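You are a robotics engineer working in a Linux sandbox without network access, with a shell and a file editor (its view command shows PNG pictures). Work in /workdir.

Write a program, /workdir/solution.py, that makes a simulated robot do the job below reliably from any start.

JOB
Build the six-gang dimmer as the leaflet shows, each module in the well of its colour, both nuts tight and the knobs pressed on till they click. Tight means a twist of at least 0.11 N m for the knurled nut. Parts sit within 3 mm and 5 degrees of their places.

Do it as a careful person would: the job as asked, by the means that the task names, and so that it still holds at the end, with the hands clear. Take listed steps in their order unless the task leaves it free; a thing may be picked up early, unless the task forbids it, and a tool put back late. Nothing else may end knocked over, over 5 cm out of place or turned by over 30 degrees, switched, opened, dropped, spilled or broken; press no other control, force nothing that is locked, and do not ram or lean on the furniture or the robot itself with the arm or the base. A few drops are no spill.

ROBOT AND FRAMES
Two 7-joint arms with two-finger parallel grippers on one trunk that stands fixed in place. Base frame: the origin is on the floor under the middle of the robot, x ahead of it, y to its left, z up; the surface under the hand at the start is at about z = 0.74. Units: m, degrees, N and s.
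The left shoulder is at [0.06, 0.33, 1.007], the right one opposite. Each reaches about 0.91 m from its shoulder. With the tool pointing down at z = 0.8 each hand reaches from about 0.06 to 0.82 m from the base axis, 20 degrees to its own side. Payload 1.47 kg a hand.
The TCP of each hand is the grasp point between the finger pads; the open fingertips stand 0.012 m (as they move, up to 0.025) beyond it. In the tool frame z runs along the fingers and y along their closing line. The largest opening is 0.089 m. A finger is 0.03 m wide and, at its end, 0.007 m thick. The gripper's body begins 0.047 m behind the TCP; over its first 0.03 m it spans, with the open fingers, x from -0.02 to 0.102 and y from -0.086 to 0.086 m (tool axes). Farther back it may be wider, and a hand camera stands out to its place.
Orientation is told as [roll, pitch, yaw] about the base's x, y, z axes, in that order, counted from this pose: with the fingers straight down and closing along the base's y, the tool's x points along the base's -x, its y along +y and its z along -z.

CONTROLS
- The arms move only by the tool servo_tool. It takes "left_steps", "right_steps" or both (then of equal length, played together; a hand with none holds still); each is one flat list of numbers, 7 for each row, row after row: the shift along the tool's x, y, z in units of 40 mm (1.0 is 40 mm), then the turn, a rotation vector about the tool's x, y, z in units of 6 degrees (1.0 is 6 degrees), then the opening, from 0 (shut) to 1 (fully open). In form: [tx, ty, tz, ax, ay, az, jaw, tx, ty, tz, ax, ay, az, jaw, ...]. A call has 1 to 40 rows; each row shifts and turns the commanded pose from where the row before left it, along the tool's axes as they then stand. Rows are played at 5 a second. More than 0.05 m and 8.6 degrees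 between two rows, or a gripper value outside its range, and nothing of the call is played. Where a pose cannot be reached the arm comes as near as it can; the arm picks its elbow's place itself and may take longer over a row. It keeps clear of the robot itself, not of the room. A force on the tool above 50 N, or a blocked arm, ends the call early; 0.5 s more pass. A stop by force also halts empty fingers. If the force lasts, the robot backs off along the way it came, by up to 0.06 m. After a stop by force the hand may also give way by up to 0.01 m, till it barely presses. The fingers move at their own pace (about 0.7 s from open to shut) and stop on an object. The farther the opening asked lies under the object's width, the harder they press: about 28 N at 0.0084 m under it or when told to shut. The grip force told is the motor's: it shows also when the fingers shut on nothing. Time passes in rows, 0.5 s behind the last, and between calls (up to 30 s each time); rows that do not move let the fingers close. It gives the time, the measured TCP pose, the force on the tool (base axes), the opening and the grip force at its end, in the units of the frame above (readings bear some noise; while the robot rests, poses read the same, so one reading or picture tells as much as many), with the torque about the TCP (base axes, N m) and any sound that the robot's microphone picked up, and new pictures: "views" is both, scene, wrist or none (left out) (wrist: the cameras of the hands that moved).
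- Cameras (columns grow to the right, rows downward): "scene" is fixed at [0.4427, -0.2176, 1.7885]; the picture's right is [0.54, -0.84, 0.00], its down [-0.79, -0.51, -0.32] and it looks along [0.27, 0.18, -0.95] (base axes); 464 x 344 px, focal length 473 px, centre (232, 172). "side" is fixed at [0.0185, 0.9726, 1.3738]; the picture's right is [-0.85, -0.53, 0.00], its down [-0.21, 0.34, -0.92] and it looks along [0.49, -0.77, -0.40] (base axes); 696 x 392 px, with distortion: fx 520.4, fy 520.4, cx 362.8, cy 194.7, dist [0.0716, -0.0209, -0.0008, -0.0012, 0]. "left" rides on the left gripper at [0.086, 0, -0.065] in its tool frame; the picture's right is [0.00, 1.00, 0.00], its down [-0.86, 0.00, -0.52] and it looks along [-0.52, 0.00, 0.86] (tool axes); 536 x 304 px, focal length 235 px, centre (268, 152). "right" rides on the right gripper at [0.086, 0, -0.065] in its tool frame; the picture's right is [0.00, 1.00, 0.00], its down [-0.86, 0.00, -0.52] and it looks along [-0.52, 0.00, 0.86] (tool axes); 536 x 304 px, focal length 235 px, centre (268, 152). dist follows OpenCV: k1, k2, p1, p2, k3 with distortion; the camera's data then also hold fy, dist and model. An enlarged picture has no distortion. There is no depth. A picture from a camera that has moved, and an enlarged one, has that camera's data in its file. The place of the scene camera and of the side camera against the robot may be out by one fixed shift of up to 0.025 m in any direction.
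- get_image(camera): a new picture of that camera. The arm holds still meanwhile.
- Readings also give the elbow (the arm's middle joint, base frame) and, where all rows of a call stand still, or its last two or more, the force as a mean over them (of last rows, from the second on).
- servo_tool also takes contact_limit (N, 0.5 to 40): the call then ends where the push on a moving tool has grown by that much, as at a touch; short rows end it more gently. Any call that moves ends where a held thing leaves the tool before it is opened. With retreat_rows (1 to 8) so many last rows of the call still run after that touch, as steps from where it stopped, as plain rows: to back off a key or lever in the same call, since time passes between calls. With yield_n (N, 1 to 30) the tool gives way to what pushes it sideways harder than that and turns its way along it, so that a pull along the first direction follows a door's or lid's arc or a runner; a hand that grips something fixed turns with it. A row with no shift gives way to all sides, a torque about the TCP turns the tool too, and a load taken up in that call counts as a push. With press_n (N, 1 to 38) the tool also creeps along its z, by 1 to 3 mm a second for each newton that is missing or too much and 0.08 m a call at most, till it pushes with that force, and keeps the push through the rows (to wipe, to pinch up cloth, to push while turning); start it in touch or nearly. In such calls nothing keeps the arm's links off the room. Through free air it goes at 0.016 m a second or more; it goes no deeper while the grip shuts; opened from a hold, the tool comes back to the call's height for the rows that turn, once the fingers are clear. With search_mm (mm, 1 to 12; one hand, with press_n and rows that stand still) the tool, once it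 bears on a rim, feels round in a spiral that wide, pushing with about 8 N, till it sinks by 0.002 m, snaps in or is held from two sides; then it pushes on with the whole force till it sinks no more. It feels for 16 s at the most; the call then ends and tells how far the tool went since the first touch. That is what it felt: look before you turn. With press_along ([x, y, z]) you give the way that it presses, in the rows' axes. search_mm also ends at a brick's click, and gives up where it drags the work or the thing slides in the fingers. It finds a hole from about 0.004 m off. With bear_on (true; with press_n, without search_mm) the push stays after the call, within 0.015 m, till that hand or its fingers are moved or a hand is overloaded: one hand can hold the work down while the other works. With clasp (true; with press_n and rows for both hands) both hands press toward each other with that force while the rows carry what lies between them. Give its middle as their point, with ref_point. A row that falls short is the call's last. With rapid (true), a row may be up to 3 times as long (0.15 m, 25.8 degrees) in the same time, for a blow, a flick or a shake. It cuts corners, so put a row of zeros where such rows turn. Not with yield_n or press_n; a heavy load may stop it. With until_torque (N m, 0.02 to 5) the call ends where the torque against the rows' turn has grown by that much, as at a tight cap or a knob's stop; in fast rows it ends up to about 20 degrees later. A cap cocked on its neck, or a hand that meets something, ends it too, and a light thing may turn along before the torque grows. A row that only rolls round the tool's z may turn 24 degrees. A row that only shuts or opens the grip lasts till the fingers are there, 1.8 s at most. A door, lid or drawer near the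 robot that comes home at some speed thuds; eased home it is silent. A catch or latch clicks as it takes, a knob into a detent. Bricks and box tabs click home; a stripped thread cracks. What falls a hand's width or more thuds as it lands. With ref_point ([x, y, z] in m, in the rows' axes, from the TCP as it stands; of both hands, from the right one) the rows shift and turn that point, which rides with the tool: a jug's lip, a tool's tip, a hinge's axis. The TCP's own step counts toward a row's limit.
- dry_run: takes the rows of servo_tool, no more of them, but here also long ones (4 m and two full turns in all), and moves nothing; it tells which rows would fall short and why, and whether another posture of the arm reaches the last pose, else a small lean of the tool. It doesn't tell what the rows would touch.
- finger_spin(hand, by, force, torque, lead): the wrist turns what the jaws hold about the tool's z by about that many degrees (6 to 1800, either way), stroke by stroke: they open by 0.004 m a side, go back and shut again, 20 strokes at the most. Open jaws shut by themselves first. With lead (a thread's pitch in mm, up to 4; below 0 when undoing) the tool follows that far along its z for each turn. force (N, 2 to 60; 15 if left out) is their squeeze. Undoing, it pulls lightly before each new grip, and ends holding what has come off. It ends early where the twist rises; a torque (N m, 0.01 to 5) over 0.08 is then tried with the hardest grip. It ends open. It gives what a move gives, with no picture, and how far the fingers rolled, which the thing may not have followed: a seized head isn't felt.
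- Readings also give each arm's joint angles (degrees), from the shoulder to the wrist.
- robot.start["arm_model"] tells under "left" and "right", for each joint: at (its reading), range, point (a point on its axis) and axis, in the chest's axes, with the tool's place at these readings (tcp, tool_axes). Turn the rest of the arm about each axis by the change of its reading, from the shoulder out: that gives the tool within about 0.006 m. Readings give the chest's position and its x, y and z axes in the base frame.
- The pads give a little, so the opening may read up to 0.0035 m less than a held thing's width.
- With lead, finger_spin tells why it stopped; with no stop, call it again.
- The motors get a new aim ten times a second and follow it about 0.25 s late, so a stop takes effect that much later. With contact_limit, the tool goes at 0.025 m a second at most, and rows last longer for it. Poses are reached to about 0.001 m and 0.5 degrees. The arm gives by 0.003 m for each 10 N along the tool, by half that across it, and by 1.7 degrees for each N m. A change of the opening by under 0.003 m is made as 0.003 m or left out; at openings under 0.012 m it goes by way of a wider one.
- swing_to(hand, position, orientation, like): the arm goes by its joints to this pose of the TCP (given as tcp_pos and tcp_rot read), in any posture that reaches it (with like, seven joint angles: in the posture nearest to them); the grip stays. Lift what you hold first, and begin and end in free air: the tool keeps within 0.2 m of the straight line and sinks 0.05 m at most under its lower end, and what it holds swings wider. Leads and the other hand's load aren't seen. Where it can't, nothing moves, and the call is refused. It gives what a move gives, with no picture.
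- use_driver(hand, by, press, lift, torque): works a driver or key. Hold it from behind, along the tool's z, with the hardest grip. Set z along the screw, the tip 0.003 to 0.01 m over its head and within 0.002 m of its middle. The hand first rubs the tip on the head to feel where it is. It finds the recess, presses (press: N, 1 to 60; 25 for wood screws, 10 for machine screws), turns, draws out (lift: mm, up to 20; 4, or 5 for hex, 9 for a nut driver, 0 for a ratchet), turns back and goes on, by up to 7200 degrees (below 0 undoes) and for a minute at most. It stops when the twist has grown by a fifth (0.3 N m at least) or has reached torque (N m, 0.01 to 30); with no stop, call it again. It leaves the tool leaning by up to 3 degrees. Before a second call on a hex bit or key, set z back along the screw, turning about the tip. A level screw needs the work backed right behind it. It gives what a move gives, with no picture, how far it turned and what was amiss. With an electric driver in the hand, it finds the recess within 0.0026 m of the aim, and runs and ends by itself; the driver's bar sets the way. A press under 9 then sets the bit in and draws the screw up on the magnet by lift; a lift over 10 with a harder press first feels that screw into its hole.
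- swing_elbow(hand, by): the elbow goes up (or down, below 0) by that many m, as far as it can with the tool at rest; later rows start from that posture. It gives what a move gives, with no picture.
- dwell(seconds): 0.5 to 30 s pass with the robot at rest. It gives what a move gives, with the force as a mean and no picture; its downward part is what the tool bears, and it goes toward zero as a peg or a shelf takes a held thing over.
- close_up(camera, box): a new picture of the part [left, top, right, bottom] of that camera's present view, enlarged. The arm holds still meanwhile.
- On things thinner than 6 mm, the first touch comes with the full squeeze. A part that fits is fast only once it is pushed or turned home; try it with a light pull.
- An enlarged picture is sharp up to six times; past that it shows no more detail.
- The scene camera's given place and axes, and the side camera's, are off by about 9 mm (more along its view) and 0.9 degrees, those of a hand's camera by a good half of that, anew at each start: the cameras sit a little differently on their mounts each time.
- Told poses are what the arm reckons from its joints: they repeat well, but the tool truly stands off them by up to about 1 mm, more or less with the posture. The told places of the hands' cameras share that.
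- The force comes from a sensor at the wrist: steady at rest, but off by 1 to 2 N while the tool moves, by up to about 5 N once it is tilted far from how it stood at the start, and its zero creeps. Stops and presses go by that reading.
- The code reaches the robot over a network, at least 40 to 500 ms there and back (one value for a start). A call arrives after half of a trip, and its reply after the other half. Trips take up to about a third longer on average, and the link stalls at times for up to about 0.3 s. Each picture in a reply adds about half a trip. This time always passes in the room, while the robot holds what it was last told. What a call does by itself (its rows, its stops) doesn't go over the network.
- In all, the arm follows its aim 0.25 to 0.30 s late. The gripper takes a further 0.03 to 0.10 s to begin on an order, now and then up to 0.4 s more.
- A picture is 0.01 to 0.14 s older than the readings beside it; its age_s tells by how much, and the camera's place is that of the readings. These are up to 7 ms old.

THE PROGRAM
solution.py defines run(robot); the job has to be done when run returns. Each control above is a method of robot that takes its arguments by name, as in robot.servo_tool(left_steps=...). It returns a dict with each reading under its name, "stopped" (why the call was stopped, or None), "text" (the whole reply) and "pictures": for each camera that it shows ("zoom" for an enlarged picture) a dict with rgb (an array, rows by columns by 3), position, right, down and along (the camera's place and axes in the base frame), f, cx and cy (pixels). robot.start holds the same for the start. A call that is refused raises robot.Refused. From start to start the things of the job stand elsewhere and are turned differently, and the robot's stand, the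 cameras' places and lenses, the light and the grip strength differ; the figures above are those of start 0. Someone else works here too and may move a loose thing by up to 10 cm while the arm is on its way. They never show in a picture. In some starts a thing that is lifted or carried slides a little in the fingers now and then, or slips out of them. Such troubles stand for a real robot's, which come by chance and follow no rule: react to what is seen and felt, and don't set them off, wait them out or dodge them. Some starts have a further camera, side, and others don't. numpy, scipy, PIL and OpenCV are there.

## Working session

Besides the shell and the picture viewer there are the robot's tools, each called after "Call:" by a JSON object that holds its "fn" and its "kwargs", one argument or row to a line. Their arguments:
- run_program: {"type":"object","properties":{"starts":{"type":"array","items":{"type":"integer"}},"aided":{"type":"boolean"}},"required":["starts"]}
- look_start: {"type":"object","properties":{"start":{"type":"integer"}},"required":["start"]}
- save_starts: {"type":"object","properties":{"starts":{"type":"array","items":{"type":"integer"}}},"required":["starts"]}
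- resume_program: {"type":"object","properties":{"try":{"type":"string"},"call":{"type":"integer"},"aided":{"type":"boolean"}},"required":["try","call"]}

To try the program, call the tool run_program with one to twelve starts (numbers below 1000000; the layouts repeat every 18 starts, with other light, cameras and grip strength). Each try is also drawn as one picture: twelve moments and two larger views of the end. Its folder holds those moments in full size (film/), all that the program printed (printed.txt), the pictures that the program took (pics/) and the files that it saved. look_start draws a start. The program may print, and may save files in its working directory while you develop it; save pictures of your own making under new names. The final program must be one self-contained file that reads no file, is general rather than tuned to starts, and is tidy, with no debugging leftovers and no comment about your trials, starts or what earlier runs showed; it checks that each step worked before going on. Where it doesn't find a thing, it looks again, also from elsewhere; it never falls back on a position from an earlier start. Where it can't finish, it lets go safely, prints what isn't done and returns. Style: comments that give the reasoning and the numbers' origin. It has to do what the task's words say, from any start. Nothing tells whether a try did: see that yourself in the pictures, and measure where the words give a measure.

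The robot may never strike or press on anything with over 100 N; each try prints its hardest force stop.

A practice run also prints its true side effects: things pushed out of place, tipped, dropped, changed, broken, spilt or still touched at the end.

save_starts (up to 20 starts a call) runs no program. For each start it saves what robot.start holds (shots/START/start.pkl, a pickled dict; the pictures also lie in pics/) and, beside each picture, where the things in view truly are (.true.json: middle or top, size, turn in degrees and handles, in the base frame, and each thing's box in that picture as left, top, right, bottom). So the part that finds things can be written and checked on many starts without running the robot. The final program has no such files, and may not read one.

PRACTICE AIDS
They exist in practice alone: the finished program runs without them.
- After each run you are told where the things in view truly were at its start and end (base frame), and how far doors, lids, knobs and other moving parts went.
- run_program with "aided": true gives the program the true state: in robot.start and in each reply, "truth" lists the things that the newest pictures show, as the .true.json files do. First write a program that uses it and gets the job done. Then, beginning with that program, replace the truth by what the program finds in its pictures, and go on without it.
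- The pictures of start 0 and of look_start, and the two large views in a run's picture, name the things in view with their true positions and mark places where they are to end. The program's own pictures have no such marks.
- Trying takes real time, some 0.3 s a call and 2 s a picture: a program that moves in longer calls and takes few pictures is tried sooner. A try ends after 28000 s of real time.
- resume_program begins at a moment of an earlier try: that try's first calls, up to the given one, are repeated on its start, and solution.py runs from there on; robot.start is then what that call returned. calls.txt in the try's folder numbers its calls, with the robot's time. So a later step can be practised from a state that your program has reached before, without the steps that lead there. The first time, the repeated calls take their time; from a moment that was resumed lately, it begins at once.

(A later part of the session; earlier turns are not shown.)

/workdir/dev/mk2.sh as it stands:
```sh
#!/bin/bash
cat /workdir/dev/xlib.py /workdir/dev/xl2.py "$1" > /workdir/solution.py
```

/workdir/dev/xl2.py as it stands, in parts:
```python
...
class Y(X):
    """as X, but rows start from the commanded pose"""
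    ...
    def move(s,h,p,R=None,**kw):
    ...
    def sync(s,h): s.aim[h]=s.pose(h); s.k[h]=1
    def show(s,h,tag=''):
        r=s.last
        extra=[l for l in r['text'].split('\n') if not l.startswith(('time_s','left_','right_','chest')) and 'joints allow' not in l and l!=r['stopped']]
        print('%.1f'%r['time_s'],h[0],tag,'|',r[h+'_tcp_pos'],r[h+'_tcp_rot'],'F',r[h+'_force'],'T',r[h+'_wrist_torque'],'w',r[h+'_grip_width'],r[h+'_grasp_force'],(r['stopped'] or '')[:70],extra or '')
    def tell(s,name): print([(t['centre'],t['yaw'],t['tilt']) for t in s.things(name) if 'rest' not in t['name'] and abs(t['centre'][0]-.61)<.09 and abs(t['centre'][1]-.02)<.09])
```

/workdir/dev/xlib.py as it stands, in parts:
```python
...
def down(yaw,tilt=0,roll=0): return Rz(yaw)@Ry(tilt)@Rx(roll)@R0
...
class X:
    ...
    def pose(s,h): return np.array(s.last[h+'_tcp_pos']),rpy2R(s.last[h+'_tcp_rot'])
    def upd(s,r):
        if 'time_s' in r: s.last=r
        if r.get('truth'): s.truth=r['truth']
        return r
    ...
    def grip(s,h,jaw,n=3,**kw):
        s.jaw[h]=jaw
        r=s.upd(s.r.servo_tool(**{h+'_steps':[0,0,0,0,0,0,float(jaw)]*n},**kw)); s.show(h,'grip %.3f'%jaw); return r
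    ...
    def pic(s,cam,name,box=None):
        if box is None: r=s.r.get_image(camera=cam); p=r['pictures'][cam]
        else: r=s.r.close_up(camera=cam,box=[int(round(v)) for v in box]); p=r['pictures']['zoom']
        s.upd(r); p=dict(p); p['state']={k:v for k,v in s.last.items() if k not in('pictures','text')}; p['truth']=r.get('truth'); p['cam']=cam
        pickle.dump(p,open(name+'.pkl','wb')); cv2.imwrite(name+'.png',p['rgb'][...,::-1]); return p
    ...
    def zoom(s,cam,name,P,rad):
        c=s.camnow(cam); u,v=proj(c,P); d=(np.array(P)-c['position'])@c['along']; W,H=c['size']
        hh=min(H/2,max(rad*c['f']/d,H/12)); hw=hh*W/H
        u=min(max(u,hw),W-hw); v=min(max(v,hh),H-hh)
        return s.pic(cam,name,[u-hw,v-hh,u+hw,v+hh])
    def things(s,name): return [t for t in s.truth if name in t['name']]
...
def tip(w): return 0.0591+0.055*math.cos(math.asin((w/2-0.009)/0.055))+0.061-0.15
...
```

Call:
{"fn": "run_program", "kwargs": {
  "starts": [0],
  "aided": true
}}

```text
start 0: the program ran to its end; ended at 96 s after 54 calls; force stops 0; side effects: dim nut0 is still touched; picture: runs/012_start0/film.png
truly, at the start (base frame, m): dimmer module middle [0.696, -0.157, 0.762], turned -91.0 degrees; dimmer module middle [0.746, -0.217, 0.762], turned 164.0 degrees; dimmer module middle [0.762, -0.135, 0.762], turned -15.0 degrees; dimmer module middle [0.652, -0.234, 0.762], turned 109.0 degrees; dimmer module middle [0.711, -0.409, 0.762], turned -151.0 degrees; dimmer module middle [0.499, 0.111, 0.762], turned 8.0 degrees; faceplate middle [0.71, 0.166, 0.775], turned -115.0 degrees; knurled nut middle [0.582, -0.107, 0.747], turned -75.0 degrees; knurled nut middle [0.457, 0.05, 0.747], turned 106.0 degrees; dimmer knob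 middle [0.591, -0.269, 0.748], turned -36.0 degrees; dimmer knob middle [0.793, 0.038, 0.748], turned -28.0 degrees; dimmer knob middle [0.5, -0.156, 0.748], turned 20.0 degrees; dimmer knob middle [0.721, 0.291, 0.748], turned -48.0 degrees; dimmer knob middle [0.815, 0.353, 0.748], turned 112.0 degrees; dimmer knob middle [0.551, 0.213, 0.748], turned 53.0 degrees; plate rest middle [0.71, 0.166, 0.758], turned -115.0 degrees
truly, at the end (base frame, m): dimmer module middle [0.64, -0.015, 0.766], turned -90.0 degrees; dimmer module middle [0.746, -0.217, 0.762], turned 164.0 degrees; dimmer module middle [0.762, -0.135, 0.762], turned -15.0 degrees; dimmer module middle [0.58, -0.015, 0.766], turned 90.0 degrees; dimmer module middle [0.711, -0.409, 0.762], turned -151.0 degrees; dimmer module middle [0.499, 0.111, 0.762], turned 8.0 degrees; faceplate middle [0.61, 0.02, 0.773], turned 90.0 degrees; knurled nut middle [0.61, -0.04, 0.789], turned -74.0 degrees; knurled nut middle [0.457, 0.05, 0.747], turned 106.0 degrees; dimmer knob middle [0.591, -0.269, 0.748], turned -36.0 degrees; dimmer knob middle [0.793, 0.038, 0.748], turned -28.0 degrees; dimmer knob middle [0.5, -0.156, 0.748], turned 20.0 degrees; dimmer knob middle [0.721, 0.291, 0.748], turned -48.0 degrees; dimmer knob middle [0.815, 0.353, 0.748], turned 112.0 degrees; dimmer knob middle [0.551, 0.213, 0.748], turned 53.0 degrees; plate rest middle [0.71, 0.166, 0.758], turned -115.0 degrees
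.8 l mv [0.6075 0.0148 0.8479] | [0.6066, 0.0152, 0.8473] [0.2, 45.1, -114.8] F [-0.2, -0.1, -1.9] T [0.03, -0.02, 0.03] w 0.0472 22.2  
66.4 l mv [0.6048 0.0176 0.8479] | [0.6042, 0.0174, 0.8476] [-0.2, 45.0, -155.2] F [0.0, -0.1, -1.7] T [-0.01, 0.01, 0.04] w 0.0472 22.0  
68.8 l mv [0.6044 0.0215 0.8479] | [0.6049, 0.0221, 0.8476] [-0.2, 44.7, 165.0] F [0.2, -0.1, -1.8] T [0.0, -0.02, 0.01] w 0.0472 22.3  
71.3 l mv [0.6067 0.0247 0.8479] | [0.6065, 0.0252, 0.8472] [0.1, 45.0, 125.0] F [-0.1, 0.5, -2.4] T [-0.06, -0.06, -0.03] w 0.0472 22.7  
73.4 l mv [0.61   0.0258 0.8479] | [0.61, 0.0262, 0.8474] [-0.2, 44.9, 89.9] F [0.2, -0.5, -2.0] T [0.02, -0.03, -0.07] w 0.0472 22.6  
74.4 l mv [0.61   0.0258 0.8189] | [0.6094, 0.0258, 0.8185] [-0.3, 44.9, 89.9] F [0.1, -0.1, -2.2] T [-0.01, -0.03, -0.07] w 0.0472 22.8  
[([0.61, 0.021, 0.794], 90.0, 0)]
75.9 l mv [0.61   0.0258 0.8159] | [0.6097, 0.0258, 0.8156] [-0.2, 45.0, 90.0] F [0.0, -0.1, -2.0] T [0.0, -0.04, -0.06] w 0.0472 22.1  
77.6 l grip 0.586 | [0.6097, 0.0257, 0.8158] [-0.3, 44.9, 89.9] F [0.2, -0.4, 0.0] T [0.03, -0.02, -0.08] w 0.0516 0.0  
[([0.61, 0.02, 0.773], 90.0, 0)]
79.2 l mv [0.61   0.0258 0.8779] | [0.6094, 0.0258, 0.8775] [-0.2, 44.9, 90.0] F [0.4, -0.5, -0.3] T [0.0, 0.0, -0.12] w 0.0516 0.1  
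82.3 l mv [0.4 0.4 1. ] | [0.3996, 0.4001, 0.9992] [0.2, 0.5, 89.9] F [0.2, -0.1, 0.3] T [0.03, 0.03, 0.0] w 0.0516 0.0  
85.5 r mv [ 0.5822 -0.1076  0.85  ] | [0.5806, -0.1079, 0.8508] [0.3, -0.1, -89.7] F [-0.1, 0.0, -0.2] T [0.01, -0.01, -0.01] w 0.0341 0.1  
86.9 r mv [ 0.5822 -0.1076  0.7671] | [0.5815, -0.1084, 0.7676] [0.1, -0.1, -89.9] F [-0.2, 0.1, -0.1] T [-0.01, -0.02, -0.01] w 0.0341 0.1  
89.4 r grip 0.090 | [0.5811, -0.1077, 0.7672] [0.1, -0.2, -90.1] F [0.1, -0.2, -0.2] T [0.01, -0.02, -0.01] w 0.0175 24.2  
90.8 r mv [ 0.5822 -0.1076  0.85  ] | [0.5816, -0.1068, 0.8503] [0.1, -0.2, -90.2] F [-0.2, -0.1, -0.4] T [0.01, -0.03, -0.01] w 0.0175 24.2  
92.1 r mv [ 0.61   -0.041   0.8357] | [0.6094, -0.0405, 0.8356] [0.0, 0.0, -90.1] F [0.1, 0.4, -0.2] T [-0.03, 0.02, 0.0] w 0.0175 24.7  
93.2 r mv [ 0.61   -0.041   0.8158] | [0.6096, -0.0406, 0.8153] [-0.1, 0.1, -90.2] F [0.0, -0.1, -0.5] T [0.02, -0.01, 0.0] w 0.0175 24.2  
95.6 r mv [ 0.61   -0.041   0.8048] | [0.6098, -0.0418, 0.8091] [-0.1, 0.0, -90.1] F [0.8, -1.0, -3.6] T [0.0, -0.04, -0.01] w 0.0175 24.3 stopped in row 8 (right hand): the force on the tool changed by as muc 
nut bottom 0.782
[([0.61, -0.041, 0.788], -74.0, 0)]
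```

```bash
cd /workdir; tail -3 runs/012_start0/calls.txt; cat > dev/e7.py <<'E'
def run(robot):
    x=Y(robot); h='right'; x.jaw[h]=0.008/W
    zt=0.002+tip(0.018)
    for k in range(3):
        r=x.upd(robot.finger_spin(hand=h,by=1800,force=15,torque=0.16,lead=1.0)); x.show(h,'spin'); print(r['text']); print({k:v for k,v in r.items() if not k.startswith(('left','right','chest','text','pictures','truth'))})
        x.zoom('side','c%d'%k,[0.61,-0.041,0.785],0.02); x.tell('nut')
        if r['stopped']: break
    x.sync(h); x.jaw[h]=0.03/W
    x.move(h,x.aim[h][0]+[0,0,0.06])
    R=down(-90); x.move(h,[0.5,-0.156,0.86],R,jaw=0.04/W)
    K=np.array([0.5,-0.156,0.74]); zt=0.005+tip(0.024)
    x.move(h,K+[0,0,zt],R); x.grip(h,0.014/W,4); x.move(h,K+[0,0,0.12],R)
    x.zoom(h,'k0',x.pose(h)[0]+[0,0,-0.018],0.025)
    S=np.array([0.58,-0.0155,0.789]); x.move(h,S+[0,0,0.07],R); x.move(h,S+[0,0,zt+0.003],R)
    x.move(h,S+[0,0,zt-0.008],R,step=0.001,contact_limit=3); print('knob bottom',x.pose(h)[0][2]-zt); x.tell('knob')
    for k in range(8):
        r=x.move(h,x.aim[h][0]+[0,0,-0.0015],R,hold=2); print('knob bottom',x.pose(h)[0][2]-zt)
        if r[h+'_force'][2]>30 or r[h+'_force'][2]<-30: break
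    x.zoom('side','k1',S,0.02); x.tell('knob')
    x.grip(h,0.034/W,3); x.move(h,S+[0,0,0.08],R); x.zoom(h,'k2',S,0.04); x.tell('knob')
E
bash dev/mk2.sh dev/e7.py
```

```text
52 93.3 s close_up
53 95.6 s servo_tool
54 95.8 s close_up
```

Call:
{"fn": "resume_program", "kwargs": {
  "try": "012_start0",
  "call": 54,
  "aided": true
}}

```text
start 0: the program crashed; ended at 157 s after 1 calls; force stops 0; side effects: none; picture: runs/013_start0/film.png
truly, at the start (base frame, m): dimmer module middle [0.696, -0.157, 0.762], turned -91.0 degrees; dimmer module middle [0.746, -0.217, 0.762], turned 164.0 degrees; dimmer module middle [0.762, -0.135, 0.762], turned -15.0 degrees; dimmer module middle [0.652, -0.234, 0.762], turned 109.0 degrees; dimmer module middle [0.711, -0.409, 0.762], turned -151.0 degrees; dimmer module middle [0.499, 0.111, 0.762], turned 8.0 degrees; faceplate middle [0.71, 0.166, 0.775], turned -115.0 degrees; knurled nut middle [0.582, -0.107, 0.747], turned -75.0 degrees; knurled nut middle [0.457, 0.05, 0.747], turned 106.0 degrees; dimmer knob middle [0.591, -0.269, 0.748], turned -36.0 degrees; dimmer knob middle [0.793, 0.038, 0.748], turned -28.0 degrees; dimmer knob middle [0.5, -0.156, 0.748], turned 20.0 degrees; dimmer knob middle [0.721, 0.291, 0.748], turned -48.0 degrees; dimmer knob middle [0.815, 0.353, 0.748], turned 112.0 degrees; dimmer knob middle [0.551, 0.213, 0.748], turned 53.0 degrees; plate rest middle [0.71, 0.166, 0.758], turned -115.0 degrees
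truly, at the end (base frame, m): dimmer module middle [0.64, -0.015, 0.766], turned -90.0 degrees; dimmer module middle [0.746, -0.217, 0.762], turned 164.0 degrees; dimmer module middle [0.762, -0.135, 0.762], turned -15.0 degrees; dimmer module middle [0.58, -0.015, 0.766], turned 90.0 degrees; dimmer module middle [0.711, -0.409, 0.762], turned -151.0 degrees; dimmer module middle [0.499, 0.111, 0.762], turned 8.0 degrees; faceplate middle [0.61, 0.02, 0.773], turned 90.0 degrees; knurled nut middle [0.61, -0.041, 0.786], turned -140.0 degrees; knurled nut middle [0.457, 0.05, 0.747], turned 106.0 degrees; dimmer knob middle [0.591, -0.269, 0.748], turned -36.0 degrees; dimmer knob middle [0.793, 0.038, 0.748], turned -28.0 degrees; dimmer knob middle [0.5, -0.156, 0.748], turned 20.0 degrees; dimmer knob middle [0.721, 0.291, 0.748], turned -48.0 degrees; dimmer knob middle [0.815, 0.353, 0.748], turned 112.0 degrees; dimmer knob middle [0.551, 0.213, 0.748], turned 53.0 degrees; plate rest middle [0.71, 0.166, 0.758], turned -115.0 degrees
156.6 r spin | [0.6093, -0.0402, 0.808] [-0.3, 0.1, 19.3] F [0.0, -0.1, -0.1] T [0.01, 0.0, 0.0] w 0.0276 0.0  ['fingers rolled: 1150.0', 'strokes: 7']
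time_s: 156.6
left_tcp_pos: [0.4002, 0.4006, 0.9998]
left_tcp_rot: [0.2, 0.2, 89.9]
left_force: [-0.2, 0.0, 0.0]
left_mean force: [-0.33, 0.03, -0.01]
left_wrist_torque: [-0.01, -0.05, 0.0]
left_grip_width: 0.0516
left_grasp_force: 0.0
left_joint angles: [25.2, 6.1, -40.2, 106.0, -175.7, -69.7, 73.5]
left_elbow: [0.1383, 0.3299, 1.2941]
right_tcp_pos: [0.6093, -0.0402, 0.808]
right_tcp_rot: [-0.3, 0.1, 19.3]
right_force: [0.0, -0.1, -0.1]
right_mean force: [0.04, -0.16, -0.15]
right_wrist_torque: [0.01, 0.0, 0.0]
right_grip_width: 0.0276
right_grasp_force: 0.0
right_joint angles: [54.5, 45.3, -35.4, 86.8, 28.9, 57.4, 172.0]
right_elbow: [0.2232, -0.1529, 1.1829]
chest position: [0.0001, 0.0001, 1.0071]
chest axes: [[1.0, 0.0, 0.0], [0.0, 1.0, 0.0], [0.0, 0.0, 1.0]]
fingers rolled: 1150.0
strokes: 7
{'stopped': None, 'time_s': 156.6, 'fingers rolled': 1150.0, 'strokes': 7}
Traceback (most recent call last):
  File "solution.py", line 107, in run
    x.zoom('side','c%d'%k,[0.61,-0.041,0.785],0.02); x.tell('nut')
    ~~~~~~^^^^^^^^^^^^^^^^^^^^^^^^^^^^^^^^^^^^^^^^^
  File "solution.py", line 61, in zoom
    c=s.camnow(cam); u,v=proj(c,P); d=(np.array(P)-c['position'])@c['along']; W,H=c['size']
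  File "solution.py", line 59, in camnow
    c=dict(s.r.start['pictures'][cam]); c['size']=c['rgb'].shape[1::-1]; return c
           ~~~~~~~~~~~~~~~~~~~~~^^^^^
KeyError: 'side'
```

```bash
cd /workdir; cat runs/013_start0/calls.txt | tail -3; python - <<'E'
s=open('dev/e7.py').read()
s=s.replace("    zt=0.002+tip(0.018)\n    for k in range(3):","    zt=0.002+tip(0.018); robot.start['pictures']['side']=x.pic('side','s0')\n    for k in range(3):")
s=s.replace("print(r['text']); ","")
open('dev/e7.py','w').write(s)
E
bash dev/mk2.sh dev/e7.py
```

```text
53 95.6 s servo_tool
54 95.8 s close_up
55 156.6 s finger_spin
```

Call:
{"fn": "resume_program", "kwargs": {
  "try": "012_start0",
  "call": 54,
  "aided": true
}}

```text
start 0: the program ran to its end; ended at 281 s after 28 calls; force stops 0; side effects: none; picture: runs/014_start0/film.png
truly, at the start (base frame, m): dimmer module middle [0.696, -0.157, 0.762], turned -91.0 degrees; dimmer module middle [0.746, -0.217, 0.762], turned 164.0 degrees; dimmer module middle [0.762, -0.135, 0.762], turned -15.0 degrees; dimmer module middle [0.652, -0.234, 0.762], turned 109.0 degrees; dimmer module middle [0.711, -0.409, 0.762], turned -151.0 degrees; dimmer module middle [0.499, 0.111, 0.762], turned 8.0 degrees; faceplate middle [0.71, 0.166, 0.775], turned -115.0 degrees; knurled nut middle [0.582, -0.107, 0.747], turned -75.0 degrees; knurled nut middle [0.457, 0.05, 0.747], turned 106.0 degrees; dimmer knob middle [0.591, -0.269, 0.748], turned -36.0 degrees; dimmer knob middle [0.793, 0.038, 0.748], turned -28.0 degrees; dimmer knob middle [0.5, -0.156, 0.748], turned 20.0 degrees; dimmer knob middle [0.721, 0.291, 0.748], turned -48.0 degrees; dimmer knob middle [0.815, 0.353, 0.748], turned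 112.0 degrees; dimmer knob middle [0.551, 0.213, 0.748], turned 53.0 degrees; plate rest middle [0.71, 0.166, 0.758], turned -115.0 degrees
truly, at the end (base frame, m): dimmer module middle [0.64, -0.015, 0.766], turned -90.0 degrees; dimmer module middle [0.746, -0.217, 0.762], turned 164.0 degrees; dimmer module middle [0.762, -0.135, 0.762], turned -15.0 degrees; dimmer module middle [0.58, -0.015, 0.766], turned 90.0 degrees; dimmer module middle [0.711, -0.409, 0.762], turned -151.0 degrees; dimmer module middle [0.499, 0.111, 0.762], turned 8.0 degrees; faceplate middle [0.61, 0.02, 0.773], turned 90.0 degrees; knurled nut middle [0.61, -0.041, 0.783], turned 73.0 degrees; knurled nut middle [0.457, 0.05, 0.747], turned 106.0 degrees; dimmer knob middle [0.591, -0.269, 0.748], turned -36.0 degrees; dimmer knob middle [0.793, 0.038, 0.748], turned -28.0 degrees; dimmer knob middle [0.581, -0.015, 0.787], turned 20.0 degrees; dimmer knob middle [0.721, 0.291, 0.748], turned -48.0 degrees; dimmer knob middle [0.815, 0.353, 0.748], turned 112.0 degrees; dimmer knob middle [0.551, 0.213, 0.748], turned 53.0 degrees; plate rest middle [0.71, 0.166, 0.758], turned -115.0 degrees
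ip 0.158 | [0.4998, -0.1559, 0.77] [-0.1, -0.1, -90.1] F [0.0, -0.2, 0.0] T [0.04, 0.0, 0.0] w 0.0231 24.0  
260.5 r mv [ 0.5   -0.156  0.86 ] | [0.5001, -0.1556, 0.8611] [-0.1, -0.1, -90.1] F [0.2, -0.2, -0.2] T [0.03, 0.01, 0.0] w 0.0231 24.5  
262.6 r mv [ 0.58   -0.0155  0.859 ] | [0.5798, -0.0152, 0.859] [0.1, 0.0, -90.1] F [0.0, -0.2, -0.2] T [0.04, 0.0, 0.0] w 0.0231 24.8  
264.2 r mv [ 0.58   -0.0155  0.822 ] | [0.5805, -0.0147, 0.8231] [0.1, 0.0, -90.1] F [0.2, -0.3, -0.3] T [0.06, 0.01, 0.01] w 0.0231 24.3  
267.0 r mv [ 0.58   -0.0155  0.811 ] | [0.5805, -0.0145, 0.8175] [0.1, 0.0, -90.1] F [-0.1, -0.5, 0.1] T [0.04, 0.01, 0.0] w 0.0231 24.4 stopped in row 10 (right hand): the force on the tool changed by as mu 
knob bottom 0.7874818791290161
[([0.581, -0.015, 0.795], 20.0, 0)]
268.2 r mv [ 0.58   -0.0154  0.816 ] | [0.5805, -0.0145, 0.817] [0.1, 0.0, -90.1] F [-0.8, -0.9, 2.1] T [0.02, 0.03, 0.0] w 0.0231 24.1  
knob bottom 0.7869818791290161
270.3 r mv [ 0.5801 -0.0153  0.8147] | [0.5803, -0.0149, 0.8136] [0.1, 0.0, -90.1] F [-0.1, -0.4, 0.1] T [0.05, 0.01, 0.0] w 0.0231 24.5  
knob bottom 0.7835818791290161
271.6 r mv [ 0.5802 -0.0152  0.813 ] | [0.5803, -0.0149, 0.8122] [0.1, 0.0, -90.1] F [0.2, -0.4, -0.1] T [0.06, 0.01, 0.0] w 0.0231 24.2  
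knob bottom 0.7821818791290162
272.9 r mv [ 0.5802 -0.0152  0.8114] | [0.5804, -0.0151, 0.8101] [0.1, 0.0, -90.1] F [-0.1, -0.3, 0.0] T [0.03, -0.04, 0.0] w 0.0231 24.5  
knob bottom 0.7800818791290162
274.2 r mv [ 0.5802 -0.0151  0.8097] | [0.5802, -0.015, 0.8093] [0.1, 0.0, -90.1] F [-0.1, -0.5, 0.5] T [0.05, -0.01, 0.01] w 0.0231 24.4  
knob bottom 0.7792818791290161
275.5 r mv [ 0.5802 -0.0151  0.8081] | [0.5803, -0.015, 0.8092] [0.1, 0.0, -90.1] F [-1.5, -1.3, 3.6] T [0.03, 0.03, 0.01] w 0.0231 24.2  
knob bottom 0.7791818791290162
276.7 r mv [ 0.5802 -0.0151  0.8068] | [0.5803, -0.0149, 0.8092] [0.1, 0.0, -90.1] F [-2.4, -1.9, 5.3] T [0.01, 0.06, 0.01] w 0.0231 24.4  
knob bottom 0.7791818791290162
278.0 r mv [ 0.5802 -0.0151  0.8057] | [0.5805, -0.0147, 0.809] [-0.1, -0.2, -89.6] F [-3.8, -2.7, 9.0] T [-0.01, 0.09, 0.0] w 0.0231 24.1  
knob bottom 0.7789818791290162
[([0.581, -0.014, 0.787], 20.0, 0)]
280.1 r grip 0.383 | [0.5804, -0.0148, 0.8093] [-0.2, -0.2, -89.6] F [-0.1, -0.3, 0.0] T [0.04, -0.04, 0.0] w 0.0341 0.1  
281.2 r mv [ 0.58   -0.0155  0.869 ] | [0.5796, -0.0166, 0.8672] [-0.2, -0.2, -89.7] F [0.0, -0.4, -0.2] T [0.05, -0.02, 0.0] w 0.0341 0.0  
[([0.581, -0.015, 0.787], 20.0, 0)]
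```

```bash
cd /workdir; head -12 runs/014_start0/printed.txt | cut -c1-420; ls runs/014_start0; cat dev/mont.py; cd runs/014_start0; python ../../dev/mont.py /tmp/m.png 3 0.8 c0.png c1.png c2.png k0.png k1.png k2.png
```

```text
156.9 r spin | [0.61, -0.0412, 0.8081] [-0.2, -0.6, 19.0] F [0.1, 0.0, -0.2] T [-0.01, 0.0, 0.0] w 0.0276 0.2  ['fingers rolled: 1150.0', 'strokes: 7']
{'stopped': None, 'time_s': 156.9, 'fingers rolled': 1150.0, 'strokes': 7}
[([0.61, -0.041, 0.786], -141.0, 0)]
225.7 r spin | [0.6093, -0.0407, 0.8075] [-0.2, 0.2, 28.4] F [-0.1, -0.3, -0.1] T [0.03, -0.02, 0.0] w 0.0264 0.2  ['fingers rolled: 1070.0', 'strokes: 7']
{'stopped': None, 'time_s': 225.7, 'fingers rolled': 1070.0, 'strokes': 7}
[([0.61, -0.041, 0.784], -129.0, 0)]
249.6 r spin | [0.6097, -0.0405, 0.8073] [0.0, 0.2, 101.3] F [-0.1, -0.5, -0.1] T [0.08, -0.01, -0.01] w 0.0264 0.1 the twist at the wrist rose to the torque asked for ['fingers rolled: 144.0', 'strokes: 3', 'stopped: the twist at the wrist rose to the torque asked for']
{'stopped': 'the twist at the wrist rose to the torque asked for', 'time_s': 249.6, 'fingers rolled': 144.0, 'strokes': 3}
[([0.61, -0.041, 0.783], 73.0, 0)]
250.8 r mv [ 0.6097 -0.0405  0.8673] | [0.6092, -0.0409, 0.8665] [0.1, 0.2, 101.3] F [-0.1, -0.4, -0.5] T [0.04, -0.02, -0.01] w 0.0296 0.0  
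255.9 r mv [ 0.5   -0.156  0.86 ] | [0.5, -0.1562, 0.8611] [0.2, -0.1, -89.9] F [0.2, -0.2, 0.0] T [0.03, 0.01, -0.01] w 0.0396 0.1  
257.4 r mv [ 0.5   -0.156  0.77 ] | [0.4997, -0.1558, 0.7698] [-0.1, -0.1, -90.1] F [0.2, -0.3, 0.0] T [0.05, 0.01, 0.0] w 0.0396 0.0  
c0.pkl
c0.png
c1.pkl
c1.png
c2.pkl
c2.png
calls.txt
film
film.png
k0.pkl
k0.png
k1.pkl
k1.png
k2.pkl
k2.png
pics
printed.txt
s0.pkl
s0.png
solution.py
import sys,cv2,numpy as np,glob,os
# usage: mont.py out cols scale files...
out,cols,sc=sys.argv[1],int(sys.argv[2]),float(sys.argv[3]); fs=sys.argv[4:]
ims=[cv2.imread(f) for f in fs]
ims=[cv2.resize(i,None,fx=sc,fy=sc,interpolation=cv2.INTER_AREA if sc<1 else cv2.INTER_CUBIC) if sc!=1 else i for i in ims]
H=max(i.shape[0] for i in ims);W=max(i.shape[1] for i in ims)
rows=(len(ims)+cols-1)//cols; m=np.zeros((rows*H,cols*W,3),np.uint8)
for k,(i,f) in enumerate(zip(ims,fs)):
    y,x=k//cols*H,k%cols*W; m[y:y+i.shape[0],x:x+i.shape[1]]=i
    cv2.putText(m,os.path.basename(f)[:-4],(x+3,y+14),0,0.45,(0,255,255),1,cv2.LINE_AA)
cv2.imwrite(out,m)
```

View /tmp/m.png

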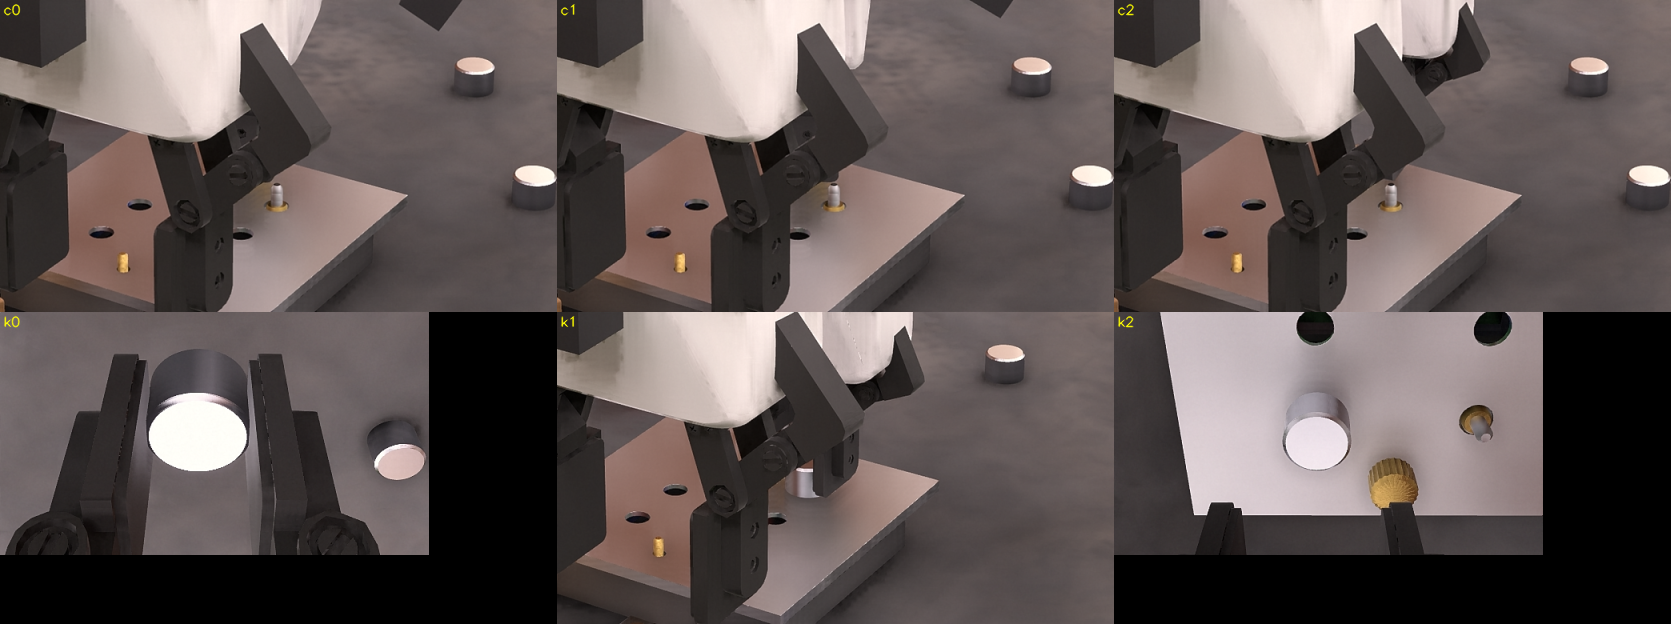

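```bash
cd /workdir; tail -8 runs/014_start0/calls.txt; cat > dev/e8.py <<'E'
def run(robot):
    x=Y(robot); h='right'; x.jaw[h]=0.014/W
    zt=0.005+tip(0.024); R=down(-90)
    for k in range(12):
        rows=[0,0,0.0015/0.04,0,0,0,x.jaw[h]]+[0,0,0,0,0,0,x.jaw[h]]*2
        r=x.upd(robot.servo_tool(right_steps=rows)); x.show(h,'step'); print('knob bottom',x.pose(h)[0][2]-zt,[k for k in r if not k.startswith(('left','right','chest'))])
        if abs(r[h+'_force'][2])>36: break
    x.tell('knob'); x.sync(h)
    x.grip(h,0.034/W,3); S=np.array([0.58,-0.0155,0.789]); x.move(h,S+[0,0,0.08],R); x.zoom(h,'k2',S,0.04); x.tell('knob')
E
bash dev/mk2.sh dev/e8.py
```

```text
75 274.2 s servo_tool
76 275.5 s servo_tool
77 276.7 s servo_tool
78 278.0 s servo_tool
79 278.2 s close_up
80 280.1 s servo_tool
81 281.2 s servo_tool
82 281.4 s close_up
```

Call:
{"fn": "resume_program", "kwargs": {
  "try": "014_start0",
  "call": 78,
  "aided": true
}}

```text
start 0: the program ran to its end; ended at 297 s after 15 calls; force stops 0; side effects: none; picture: runs/015_start0/film.png
truly, at the start (base frame, m): dimmer module middle [0.696, -0.157, 0.762], turned -91.0 degrees; dimmer module middle [0.746, -0.217, 0.762], turned 164.0 degrees; dimmer module middle [0.762, -0.135, 0.762], turned -15.0 degrees; dimmer module middle [0.652, -0.234, 0.762], turned 109.0 degrees; dimmer module middle [0.711, -0.409, 0.762], turned -151.0 degrees; dimmer module middle [0.499, 0.111, 0.762], turned 8.0 degrees; faceplate middle [0.71, 0.166, 0.775], turned -115.0 degrees; knurled nut middle [0.582, -0.107, 0.747], turned -75.0 degrees; knurled nut middle [0.457, 0.05, 0.747], turned 106.0 degrees; dimmer knob middle [0.591, -0.269, 0.748], turned -36.0 degrees; dimmer knob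 middle [0.793, 0.038, 0.748], turned -28.0 degrees; dimmer knob middle [0.5, -0.156, 0.748], turned 20.0 degrees; dimmer knob middle [0.721, 0.291, 0.748], turned -48.0 degrees; dimmer knob middle [0.815, 0.353, 0.748], turned 112.0 degrees; dimmer knob middle [0.551, 0.213, 0.748], turned 53.0 degrees; plate rest middle [0.71, 0.166, 0.758], turned -115.0 degrees
truly, at the end (base frame, m): dimmer module middle [0.64, -0.015, 0.766], turned -90.0 degrees; dimmer module middle [0.746, -0.217, 0.762], turned 164.0 degrees; dimmer module middle [0.762, -0.135, 0.762], turned -15.0 degrees; dimmer module middle [0.58, -0.015, 0.766], turned 90.0 degrees; dimmer module middle [0.711, -0.409, 0.762], turned -151.0 degrees; dimmer module middle [0.499, 0.111, 0.762], turned 8.0 degrees; faceplate middle [0.61, 0.02, 0.773], turned 90.0 degrees; knurled nut middle [0.61, -0.041, 0.783], turned 73.0 degrees; knurled nut middle [0.457, 0.05, 0.747], turned 106.0 degrees; dimmer knob middle [0.591, -0.269, 0.748], turned -36.0 degrees; dimmer knob middle [0.793, 0.038, 0.748], turned -28.0 degrees; dimmer knob middle [0.58, -0.015, 0.786], turned 18.0 degrees; dimmer knob middle [0.721, 0.291, 0.748], turned -48.0 degrees; dimmer knob middle [0.815, 0.353, 0.748], turned 112.0 degrees; dimmer knob middle [0.551, 0.213, 0.748], turned 53.0 degrees; plate rest middle [0.71, 0.166, 0.758], turned -115.0 degrees
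.1, -89.6] F [-3.9, -2.8, 11.1] T [-0.03, 0.09, 0.0] w 0.0231 24.1  
knob bottom 0.7789818791290162 ['stopped', 'text', 'time_s', 'truth', 'pictures']
281.8 r step | [0.5806, -0.0145, 0.8087] [0.0, 0.0, -89.6] F [-5.7, -2.8, 13.8] T [-0.01, 0.11, 0.0] w 0.0231 24.2  
knob bottom 0.7786818791290161 ['stopped', 'text', 'time_s', 'truth', 'pictures']
283.1 r step | [0.5809, -0.0144, 0.8083] [-0.1, 0.0, -89.6] F [-6.9, -3.7, 15.9] T [-0.02, 0.16, 0.01] w 0.0231 24.4  
knob bottom 0.7782818791290161 ['stopped', 'text', 'time_s', 'truth', 'pictures']
284.4 r step | [0.5807, -0.0143, 0.807] [0.0, 0.0, -89.6] F [-6.8, -3.8, 16.5] T [-0.03, 0.18, 0.01] w 0.0231 24.5  
knob bottom 0.7769818791290162 ['stopped', 'text', 'time_s', 'truth', 'pictures']
285.7 r step | [0.5807, -0.0143, 0.807] [0.0, 0.0, -89.6] F [-7.7, -4.3, 18.0] T [-0.04, 0.19, 0.01] w 0.0231 23.8  
knob bottom 0.7769818791290162 ['stopped', 'text', 'time_s', 'truth', 'pictures']
287.0 r step | [0.5804, -0.014, 0.8044] [-0.1, 0.1, -89.9] F [-6.9, -4.0, 16.3] T [-0.02, 0.2, 0.03] w 0.0231 23.7  ['heard: snap']
knob bottom 0.7743818791290161 ['stopped', 'text', 'time_s', 'heard', 'truth', 'pictures']
288.3 r step | [0.5804, -0.014, 0.8043] [0.0, 0.1, -89.9] F [-8.6, -5.0, 19.7] T [-0.05, 0.2, 0.02] w 0.0231 24.5  
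knob bottom 0.7742818791290161 ['stopped', 'text', 'time_s', 'truth', 'pictures']
289.6 r step | [0.5805, -0.014, 0.8043] [0.0, 0.1, -89.9] F [-9.3, -5.5, 21.3] T [-0.06, 0.26, 0.02] w 0.0231 23.8  
knob bottom 0.7742818791290161 ['stopped', 'text', 'time_s', 'truth', 'pictures']
290.9 r step | [0.5805, -0.0135, 0.8021] [0.0, 0.2, -89.9] F [-9.2, -4.9, 20.7] T [-0.05, 0.24, 0.02] w 0.0231 23.9  
knob bottom 0.7720818791290162 ['stopped', 'text', 'time_s', 'truth', 'pictures']
292.2 r step | [0.5805, -0.0135, 0.8021] [0.0, 0.2, -89.9] F [-10.9, -5.3, 22.8] T [-0.08, 0.28, 0.0] w 0.0231 24.1  
knob bottom 0.7720818791290162 ['stopped', 'text', 'time_s', 'truth', 'pictures']
293.4 r step | [0.5805, -0.0135, 0.8021] [0.0, 0.2, -89.9] F [-11.8, -5.9, 24.5] T [-0.09, 0.3, 0.0] w 0.0231 23.3  
knob bottom 0.7720818791290162 ['stopped', 'text', 'time_s', 'truth', 'pictures']
[([0.581, -0.015, 0.786], 18.0, 1)]
295.8 r grip 0.383 | [0.5803, -0.0136, 0.8024] [0.0, 0.2, -89.9] F [0.1, -0.5, 0.2] T [0.06, 0.01, 0.0] w 0.0341 0.1  
296.8 r mv [ 0.58   -0.0155  0.869 ] | [0.5791, -0.0176, 0.8531] [-0.4, -0.1, -89.9] F [-0.1, -0.3, -0.5] T [0.05, -0.02, 0.0] w 0.0341 0.1  
[([0.58, -0.015, 0.786], 18.0, 0)]
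```

```bash
cd /workdir; sed -n 55,64p runs/014_start0/calls.txt; cat > dev/e9.py <<'E'
def run(robot):
    x=Y(robot); h='right'; x.jaw[h]=0
    r=x.upd(robot.dwell(seconds=1)); x.show(h,'dwell')
    x.grip(h,0,4); r=x.upd(robot.dwell(seconds=1)); x.show(h,'dwell'); x.pic(h,'a'); x.tell('nut')
    for k in range(14):
        d=1.0 if k<8 else 4
        rows=[0,0,0,0,0,d/6,0]+[0]*7*3
        r=x.upd(robot.servo_tool(right_steps=rows)); print(r[h+'_tcp_rot'],r[h+'_wrist_torque'],r[h+'_force'],r[h+'_grasp_force'],r.get('heard'),end=' ')
        if k%2: x.pic(h,'a'); x.tell('nut')
        else: print()
    r=x.upd(robot.finger_spin(hand=h,by=90,force=15,torque=0.5,lead=0.8)); x.show(h,'spin');x.pic(h,'a'); x.tell('nut')
E
bash dev/mk2.sh dev/e9.py
```

```text
55 96.0 s get_image
56 156.9 s finger_spin
57 157.1 s close_up
58 225.7 s finger_spin
59 225.8 s close_up
60 249.6 s finger_spin
61 249.7 s close_up
62 250.8 s servo_tool
63 255.9 s servo_tool
64 257.4 s servo_tool
```

Call:
{"fn": "resume_program", "kwargs": {
  "try": "014_start0",
  "call": 61,
  "aided": true
}}

```text
start 0: the program ran to its end; ended at 290 s after 27 calls; force stops 0; side effects: none; picture: runs/016_start0/film.png
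truly, at the start (base frame, m): dimmer module middle [0.696, -0.157, 0.762], turned -91.0 degrees; dimmer module middle [0.746, -0.217, 0.762], turned 164.0 degrees; dimmer module middle [0.762, -0.135, 0.762], turned -15.0 degrees; dimmer module middle [0.652, -0.234, 0.762], turned 109.0 degrees; dimmer module middle [0.711, -0.409, 0.762], turned -151.0 degrees; dimmer module middle [0.499, 0.111, 0.762], turned 8.0 degrees; faceplate middle [0.71, 0.166, 0.775], turned -115.0 degrees; knurled nut middle [0.582, -0.107, 0.747], turned -75.0 degrees; knurled nut middle [0.457, 0.05, 0.747], turned 106.0 degrees; dimmer knob middle [0.591, -0.269, 0.748], turned -36.0 degrees; dimmer knob middle [0.793, 0.038, 0.748], turned -28.0 degrees; dimmer knob middle [0.5, -0.156, 0.748], turned 20.0 degrees; dimmer knob middle [0.721, 0.291, 0.748], turned -48.0 degrees; dimmer knob middle [0.815, 0.353, 0.748], turned 112.0 degrees; dimmer knob middle [0.551, 0.213, 0.748], turned 53.0 degrees; plate rest middle [0.71, 0.166, 0.758], turned -115.0 degrees
truly, at the end (base frame, m): dimmer module middle [0.64, -0.015, 0.766], turned -90.0 degrees; dimmer module middle [0.746, -0.217, 0.762], turned 164.0 degrees; dimmer module middle [0.762, -0.135, 0.762], turned -15.0 degrees; dimmer module middle [0.58, -0.015, 0.766], turned 90.0 degrees; dimmer module middle [0.711, -0.409, 0.762], turned -151.0 degrees; dimmer module middle [0.499, 0.111, 0.762], turned 8.0 degrees; faceplate middle [0.61, 0.02, 0.773], turned 90.0 degrees; knurled nut middle [0.61, -0.041, 0.783], turned 70.0 degrees; knurled nut middle [0.457, 0.05, 0.747], turned 106.0 degrees; dimmer knob middle [0.591, -0.269, 0.748], turned -36.0 degrees; dimmer knob middle [0.793, 0.038, 0.748], turned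 -28.0 degrees; dimmer knob middle [0.5, -0.156, 0.748], turned 20.0 degrees; dimmer knob middle [0.721, 0.291, 0.748], turned -48.0 degrees; dimmer knob middle [0.815, 0.353, 0.748], turned 112.0 degrees; dimmer knob middle [0.551, 0.213, 0.748], turned 53.0 degrees; plate rest middle [0.71, 0.166, 0.758], turned -115.0 degrees
251.4 r dwell | [0.6095, -0.0406, 0.8072] [0.1, 0.2, 101.3] F [0.0, -0.3, -0.1] T [0.05, -0.01, -0.01] w 0.0264 0.1  
253.1 r grip 0.000 | [0.6095, -0.0406, 0.8072] [0.0, 0.2, 101.3] F [0.4, -0.4, -0.3] T [0.09, 0.08, -0.04] w 0.0175 28.1  
254.7 r dwell | [0.6095, -0.0406, 0.8072] [0.0, 0.2, 101.3] F [1.1, 0.0, -0.1] T [0.11, -0.03, -0.03] w 0.0175 27.5  
[([0.61, -0.041, 0.783], 73.0, 0)]
[0.0, 0.2, 100.4] [0.04, -0.07, 0.08] [-0.1, -0.3, 0.1] 26.8 None 
[0.1, 0.2, 99.5] [0.06, 0.02, 0.06] [0.5, -0.3, -0.1] 28.2 None [([0.61, -0.041, 0.783], 73.0, 0)]
[0.1, 0.1, 98.5] [0.04, 0.03, 0.06] [0.4, -0.1, -0.1] 28.1 None 
[0.1, 0.1, 97.4] [0.0, 0.02, 0.1] [0.3, -0.1, 0.0] 28.3 None [([0.61, -0.041, 0.783], 72.0, 0)]
[0.1, 0.1, 96.5] [0.02, 0.06, 0.06] [0.2, -0.1, 0.3] 28.4 None 
[0.1, 0.1, 95.6] [0.06, 0.02, 0.1] [0.9, -0.1, 0.0] 27.7 None [([0.61, -0.041, 0.783], 72.0, 0)]
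[0.1, 0.1, 94.4] [0.09, -0.04, 0.09] [0.5, -0.1, 0.1] 27.8 None 
[0.0, 0.1, 93.6] [0.1, 0.02, 0.07] [0.3, -0.2, -0.2] 27.7 None [([0.61, -0.041, 0.783], 72.0, 0)]
[0.0, 0.1, 89.6] [0.09, -0.11, 0.1] [0.8, 0.0, -0.1] 27.9 None 
[0.0, 0.1, 85.4] [0.02, -0.1, 0.09] [-0.3, -0.1, 0.4] 28.2 None [([0.61, -0.041, 0.783], 71.0, 0)]
[0.0, 0.1, 81.6] [0.04, 0.01, 0.14] [0.3, -0.1, -0.1] 27.8 None 
[0.0, 0.0, 77.6] [0.06, -0.01, 0.14] [1.4, 0.0, 0.1] 27.7 None [([0.61, -0.041, 0.783], 71.0, 0)]
[0.0, 0.0, 73.6] [0.05, -0.05, 0.12] [-0.5, -0.8, 0.5] 27.9 None 
[0.0, -0.1, 69.6] [0.01, -0.11, 0.07] [0.6, 0.5, 0.1] 27.8 None [([0.61, -0.041, 0.783], 71.0, 0)]
290.1 r spin | [0.6094, -0.0404, 0.8072] [-0.4, 0.0, 39.5] F [0.0, -0.3, -0.1] T [0.04, -0.01, 0.01] w 0.0276 0.0  ['fingers rolled: 90.0', 'strokes: 2']
[([0.61, -0.041, 0.783], 70.0, 0)]
```

```bash
cd /workdir; cat > dev/e9.py <<'E'
def run(robot):
    x=Y(robot); h='right'; x.jaw[h]=0.027/W
    x.move(h,[0.61,-0.041,0.7765+0.0012+tip(0.018)],down(100))
    def tq(n=6):
        v=[]
        for i in range(n):
            r=x.upd(robot.servo_tool(right_steps=[0]*6+[x.jaw[h]])); v.append(r[h+'_wrist_torque'][2])
        return '%.3f+-%.3f'%(np.mean(v),np.std(v))
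    print('free',tq())
    x.grip(h,0,4); print('grip',tq())
    def yaw():
        x.pic(h,'a'); return [t['yaw'] for t in x.things('nut') if abs(t['centre'][0]-.61)<.01]
    for d in [2,2,2,4,4,-4,-4,-4,-4,-4,-8,-8,-8,-8,8,8,8,4,4,4,4,4,4,4,4,4,4]:
        r=x.upd(robot.servo_tool(right_steps=[0,0,0,0,0,d/6,0])); print(d,r[h+'_tcp_rot'][2],tq(4),r.get('heard'),yaw())
    x.grip(h,0.027/W,4)
E
bash dev/mk2.sh dev/e9.py
```

```text
(no output)
```

Call:
{"fn": "resume_program", "kwargs": {
  "try": "014_start0",
  "call": 61,
  "aided": true
}}

```text
start 0: the program ran to its end; ended at 389 s after 177 calls; force stops 0; side effects: none; picture: runs/017_start0/film.png
truly, at the start (base frame, m): dimmer module middle [0.696, -0.157, 0.762], turned -91.0 degrees; dimmer module middle [0.746, -0.217, 0.762], turned 164.0 degrees; dimmer module middle [0.762, -0.135, 0.762], turned -15.0 degrees; dimmer module middle [0.652, -0.234, 0.762], turned 109.0 degrees; dimmer module middle [0.711, -0.409, 0.762], turned -151.0 degrees; dimmer module middle [0.499, 0.111, 0.762], turned 8.0 degrees; faceplate middle [0.71, 0.166, 0.775], turned -115.0 degrees; knurled nut middle [0.582, -0.107, 0.747], turned -75.0 degrees; knurled nut middle [0.457, 0.05, 0.747], turned 106.0 degrees; dimmer knob middle [0.591, -0.269, 0.748], turned -36.0 degrees; dimmer knob middle [0.793, 0.038, 0.748], turned -28.0 degrees; dimmer knob middle [0.5, -0.156, 0.748], turned 20.0 degrees; dimmer knob middle [0.721, 0.291, 0.748], turned -48.0 degrees; dimmer knob middle [0.815, 0.353, 0.748], turned 112.0 degrees; dimmer knob middle [0.551, 0.213, 0.748], turned 53.0 degrees; plate rest middle [0.71, 0.166, 0.758], turned -115.0 degrees
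truly, at the end (base frame, m): dimmer module middle [0.64, -0.015, 0.766], turned -90.0 degrees; dimmer module middle [0.746, -0.217, 0.762], turned 164.0 degrees; dimmer module middle [0.762, -0.135, 0.762], turned -15.0 degrees; dimmer module middle [0.58, -0.015, 0.766], turned 90.0 degrees; dimmer module middle [0.711, -0.409, 0.762], turned -151.0 degrees; dimmer module middle [0.499, 0.111, 0.762], turned 8.0 degrees; faceplate middle [0.61, 0.02, 0.773], turned 90.0 degrees; knurled nut middle [0.61, -0.041, 0.783], turned 75.0 degrees; knurled nut middle [0.457, 0.05, 0.747], turned 106.0 degrees; dimmer knob middle [0.591, -0.269, 0.748], turned -36.0 degrees; dimmer knob middle [0.793, 0.038, 0.748], turned -28.0 degrees; dimmer knob middle [0.5, -0.156, 0.748], turned 20.0 degrees; dimmer knob middle [0.721, 0.291, 0.748], turned -48.0 degrees; dimmer knob middle [0.815, 0.353, 0.748], turned 112.0 degrees; dimmer knob middle [0.551, 0.213, 0.748], turned 53.0 degrees; plate rest middle [0.71, 0.166, 0.758], turned -115.0 degrees
250.6 r mv [ 0.61   -0.041   0.8028] | [0.6107, -0.0414, 0.8028] [0.0, 0.1, 100.0] F [-0.1, -0.2, 0.0] T [0.02, -0.03, 0.0] w 0.0264 0.1  
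free 0.000+-0.000
257.6 r grip 0.000 | [0.6098, -0.0413, 0.8029] [0.1, 0.1, 100.0] F [-1.9, -0.9, 0.5] T [0.05, 0.06, -0.06] w 0.0175 27.9  
grip -0.023+-0.015
2 98.0 0.010+-0.014 None [73.0]
2 96.3 0.045+-0.043 None [73.0]
2 94.2 0.060+-0.029 None [72.0]
4 90.1 0.083+-0.023 None [72.0]
4 86.3 0.077+-0.037 None [72.0]
-4 89.8 -0.010+-0.012 None [72.0]
-4 93.9 -0.013+-0.016 None [72.0]
-4 97.5 -0.045+-0.026 None [72.0]
-4 101.6 -0.040+-0.021 None [73.0]
-4 105.5 -0.050+-0.037 None [73.0]
-8 113.6 -0.035+-0.011 None [79.0]
-8 121.8 -0.015+-0.005 None [87.0]
-8 129.9 -0.003+-0.004 None [95.0]
-8 138.0 -0.013+-0.004 None [103.0]
8 130.1 -0.013+-0.004 None [95.0]
8 122.0 -0.017+-0.004 None [91.0]
8 113.9 -0.000+-0.017 None [88.0]
4 110.1 0.025+-0.009 None [87.0]
4 106.2 0.035+-0.009 None [83.0]
4 102.3 0.025+-0.011 None [80.0]
4 98.1 0.053+-0.022 None [77.0]
4 94.4 0.058+-0.020 None [76.0]
4 90.1 0.068+-0.038 None [76.0]
4 86.3 0.058+-0.024 None [76.0]
4 82.3 0.058+-0.040 None [75.0]
4 78.4 0.058+-0.026 None [75.0]
4 74.3 0.025+-0.042 None [75.0]
389.2 r grip 0.304 | [0.6105, -0.0406, 0.8028] [0.2, 0.0, 74.2] F [0.0, -0.6, 0.2] T [0.08, -0.02, 0.0] w 0.0272 0.1
```

```bash
cd /workdir; cat > dev/e9.py <<'E'
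def run(robot):
    x=Y(robot); h='right'; x.jaw[h]=0.027/W
    x.move(h,[0.61,-0.041,0.7765+0.002+tip(0.018)])
    def yaw():
        x.pic(h,'a'); return [t['yaw'] for t in x.things('nut') if abs(t['centre'][0]-.61)<.01]
    for t in [0.03,0.05,0.07,0.09,0.11,0.13,0.15,0.17,0.2,0.24,0.3,0.3]:
        r=x.upd(robot.finger_spin(hand=h,by=360 if t<0.04 else 120,force=15 if t<0.25 else 60,torque=t,lead=0.8)); print(t,r['time_s'],r[h+'_tcp_pos'],r['fingers rolled'],r['strokes'],r['stopped'],r.get('heard'),yaw())
E
bash dev/mk2.sh dev/e9.py
```

```text
(no output)
```

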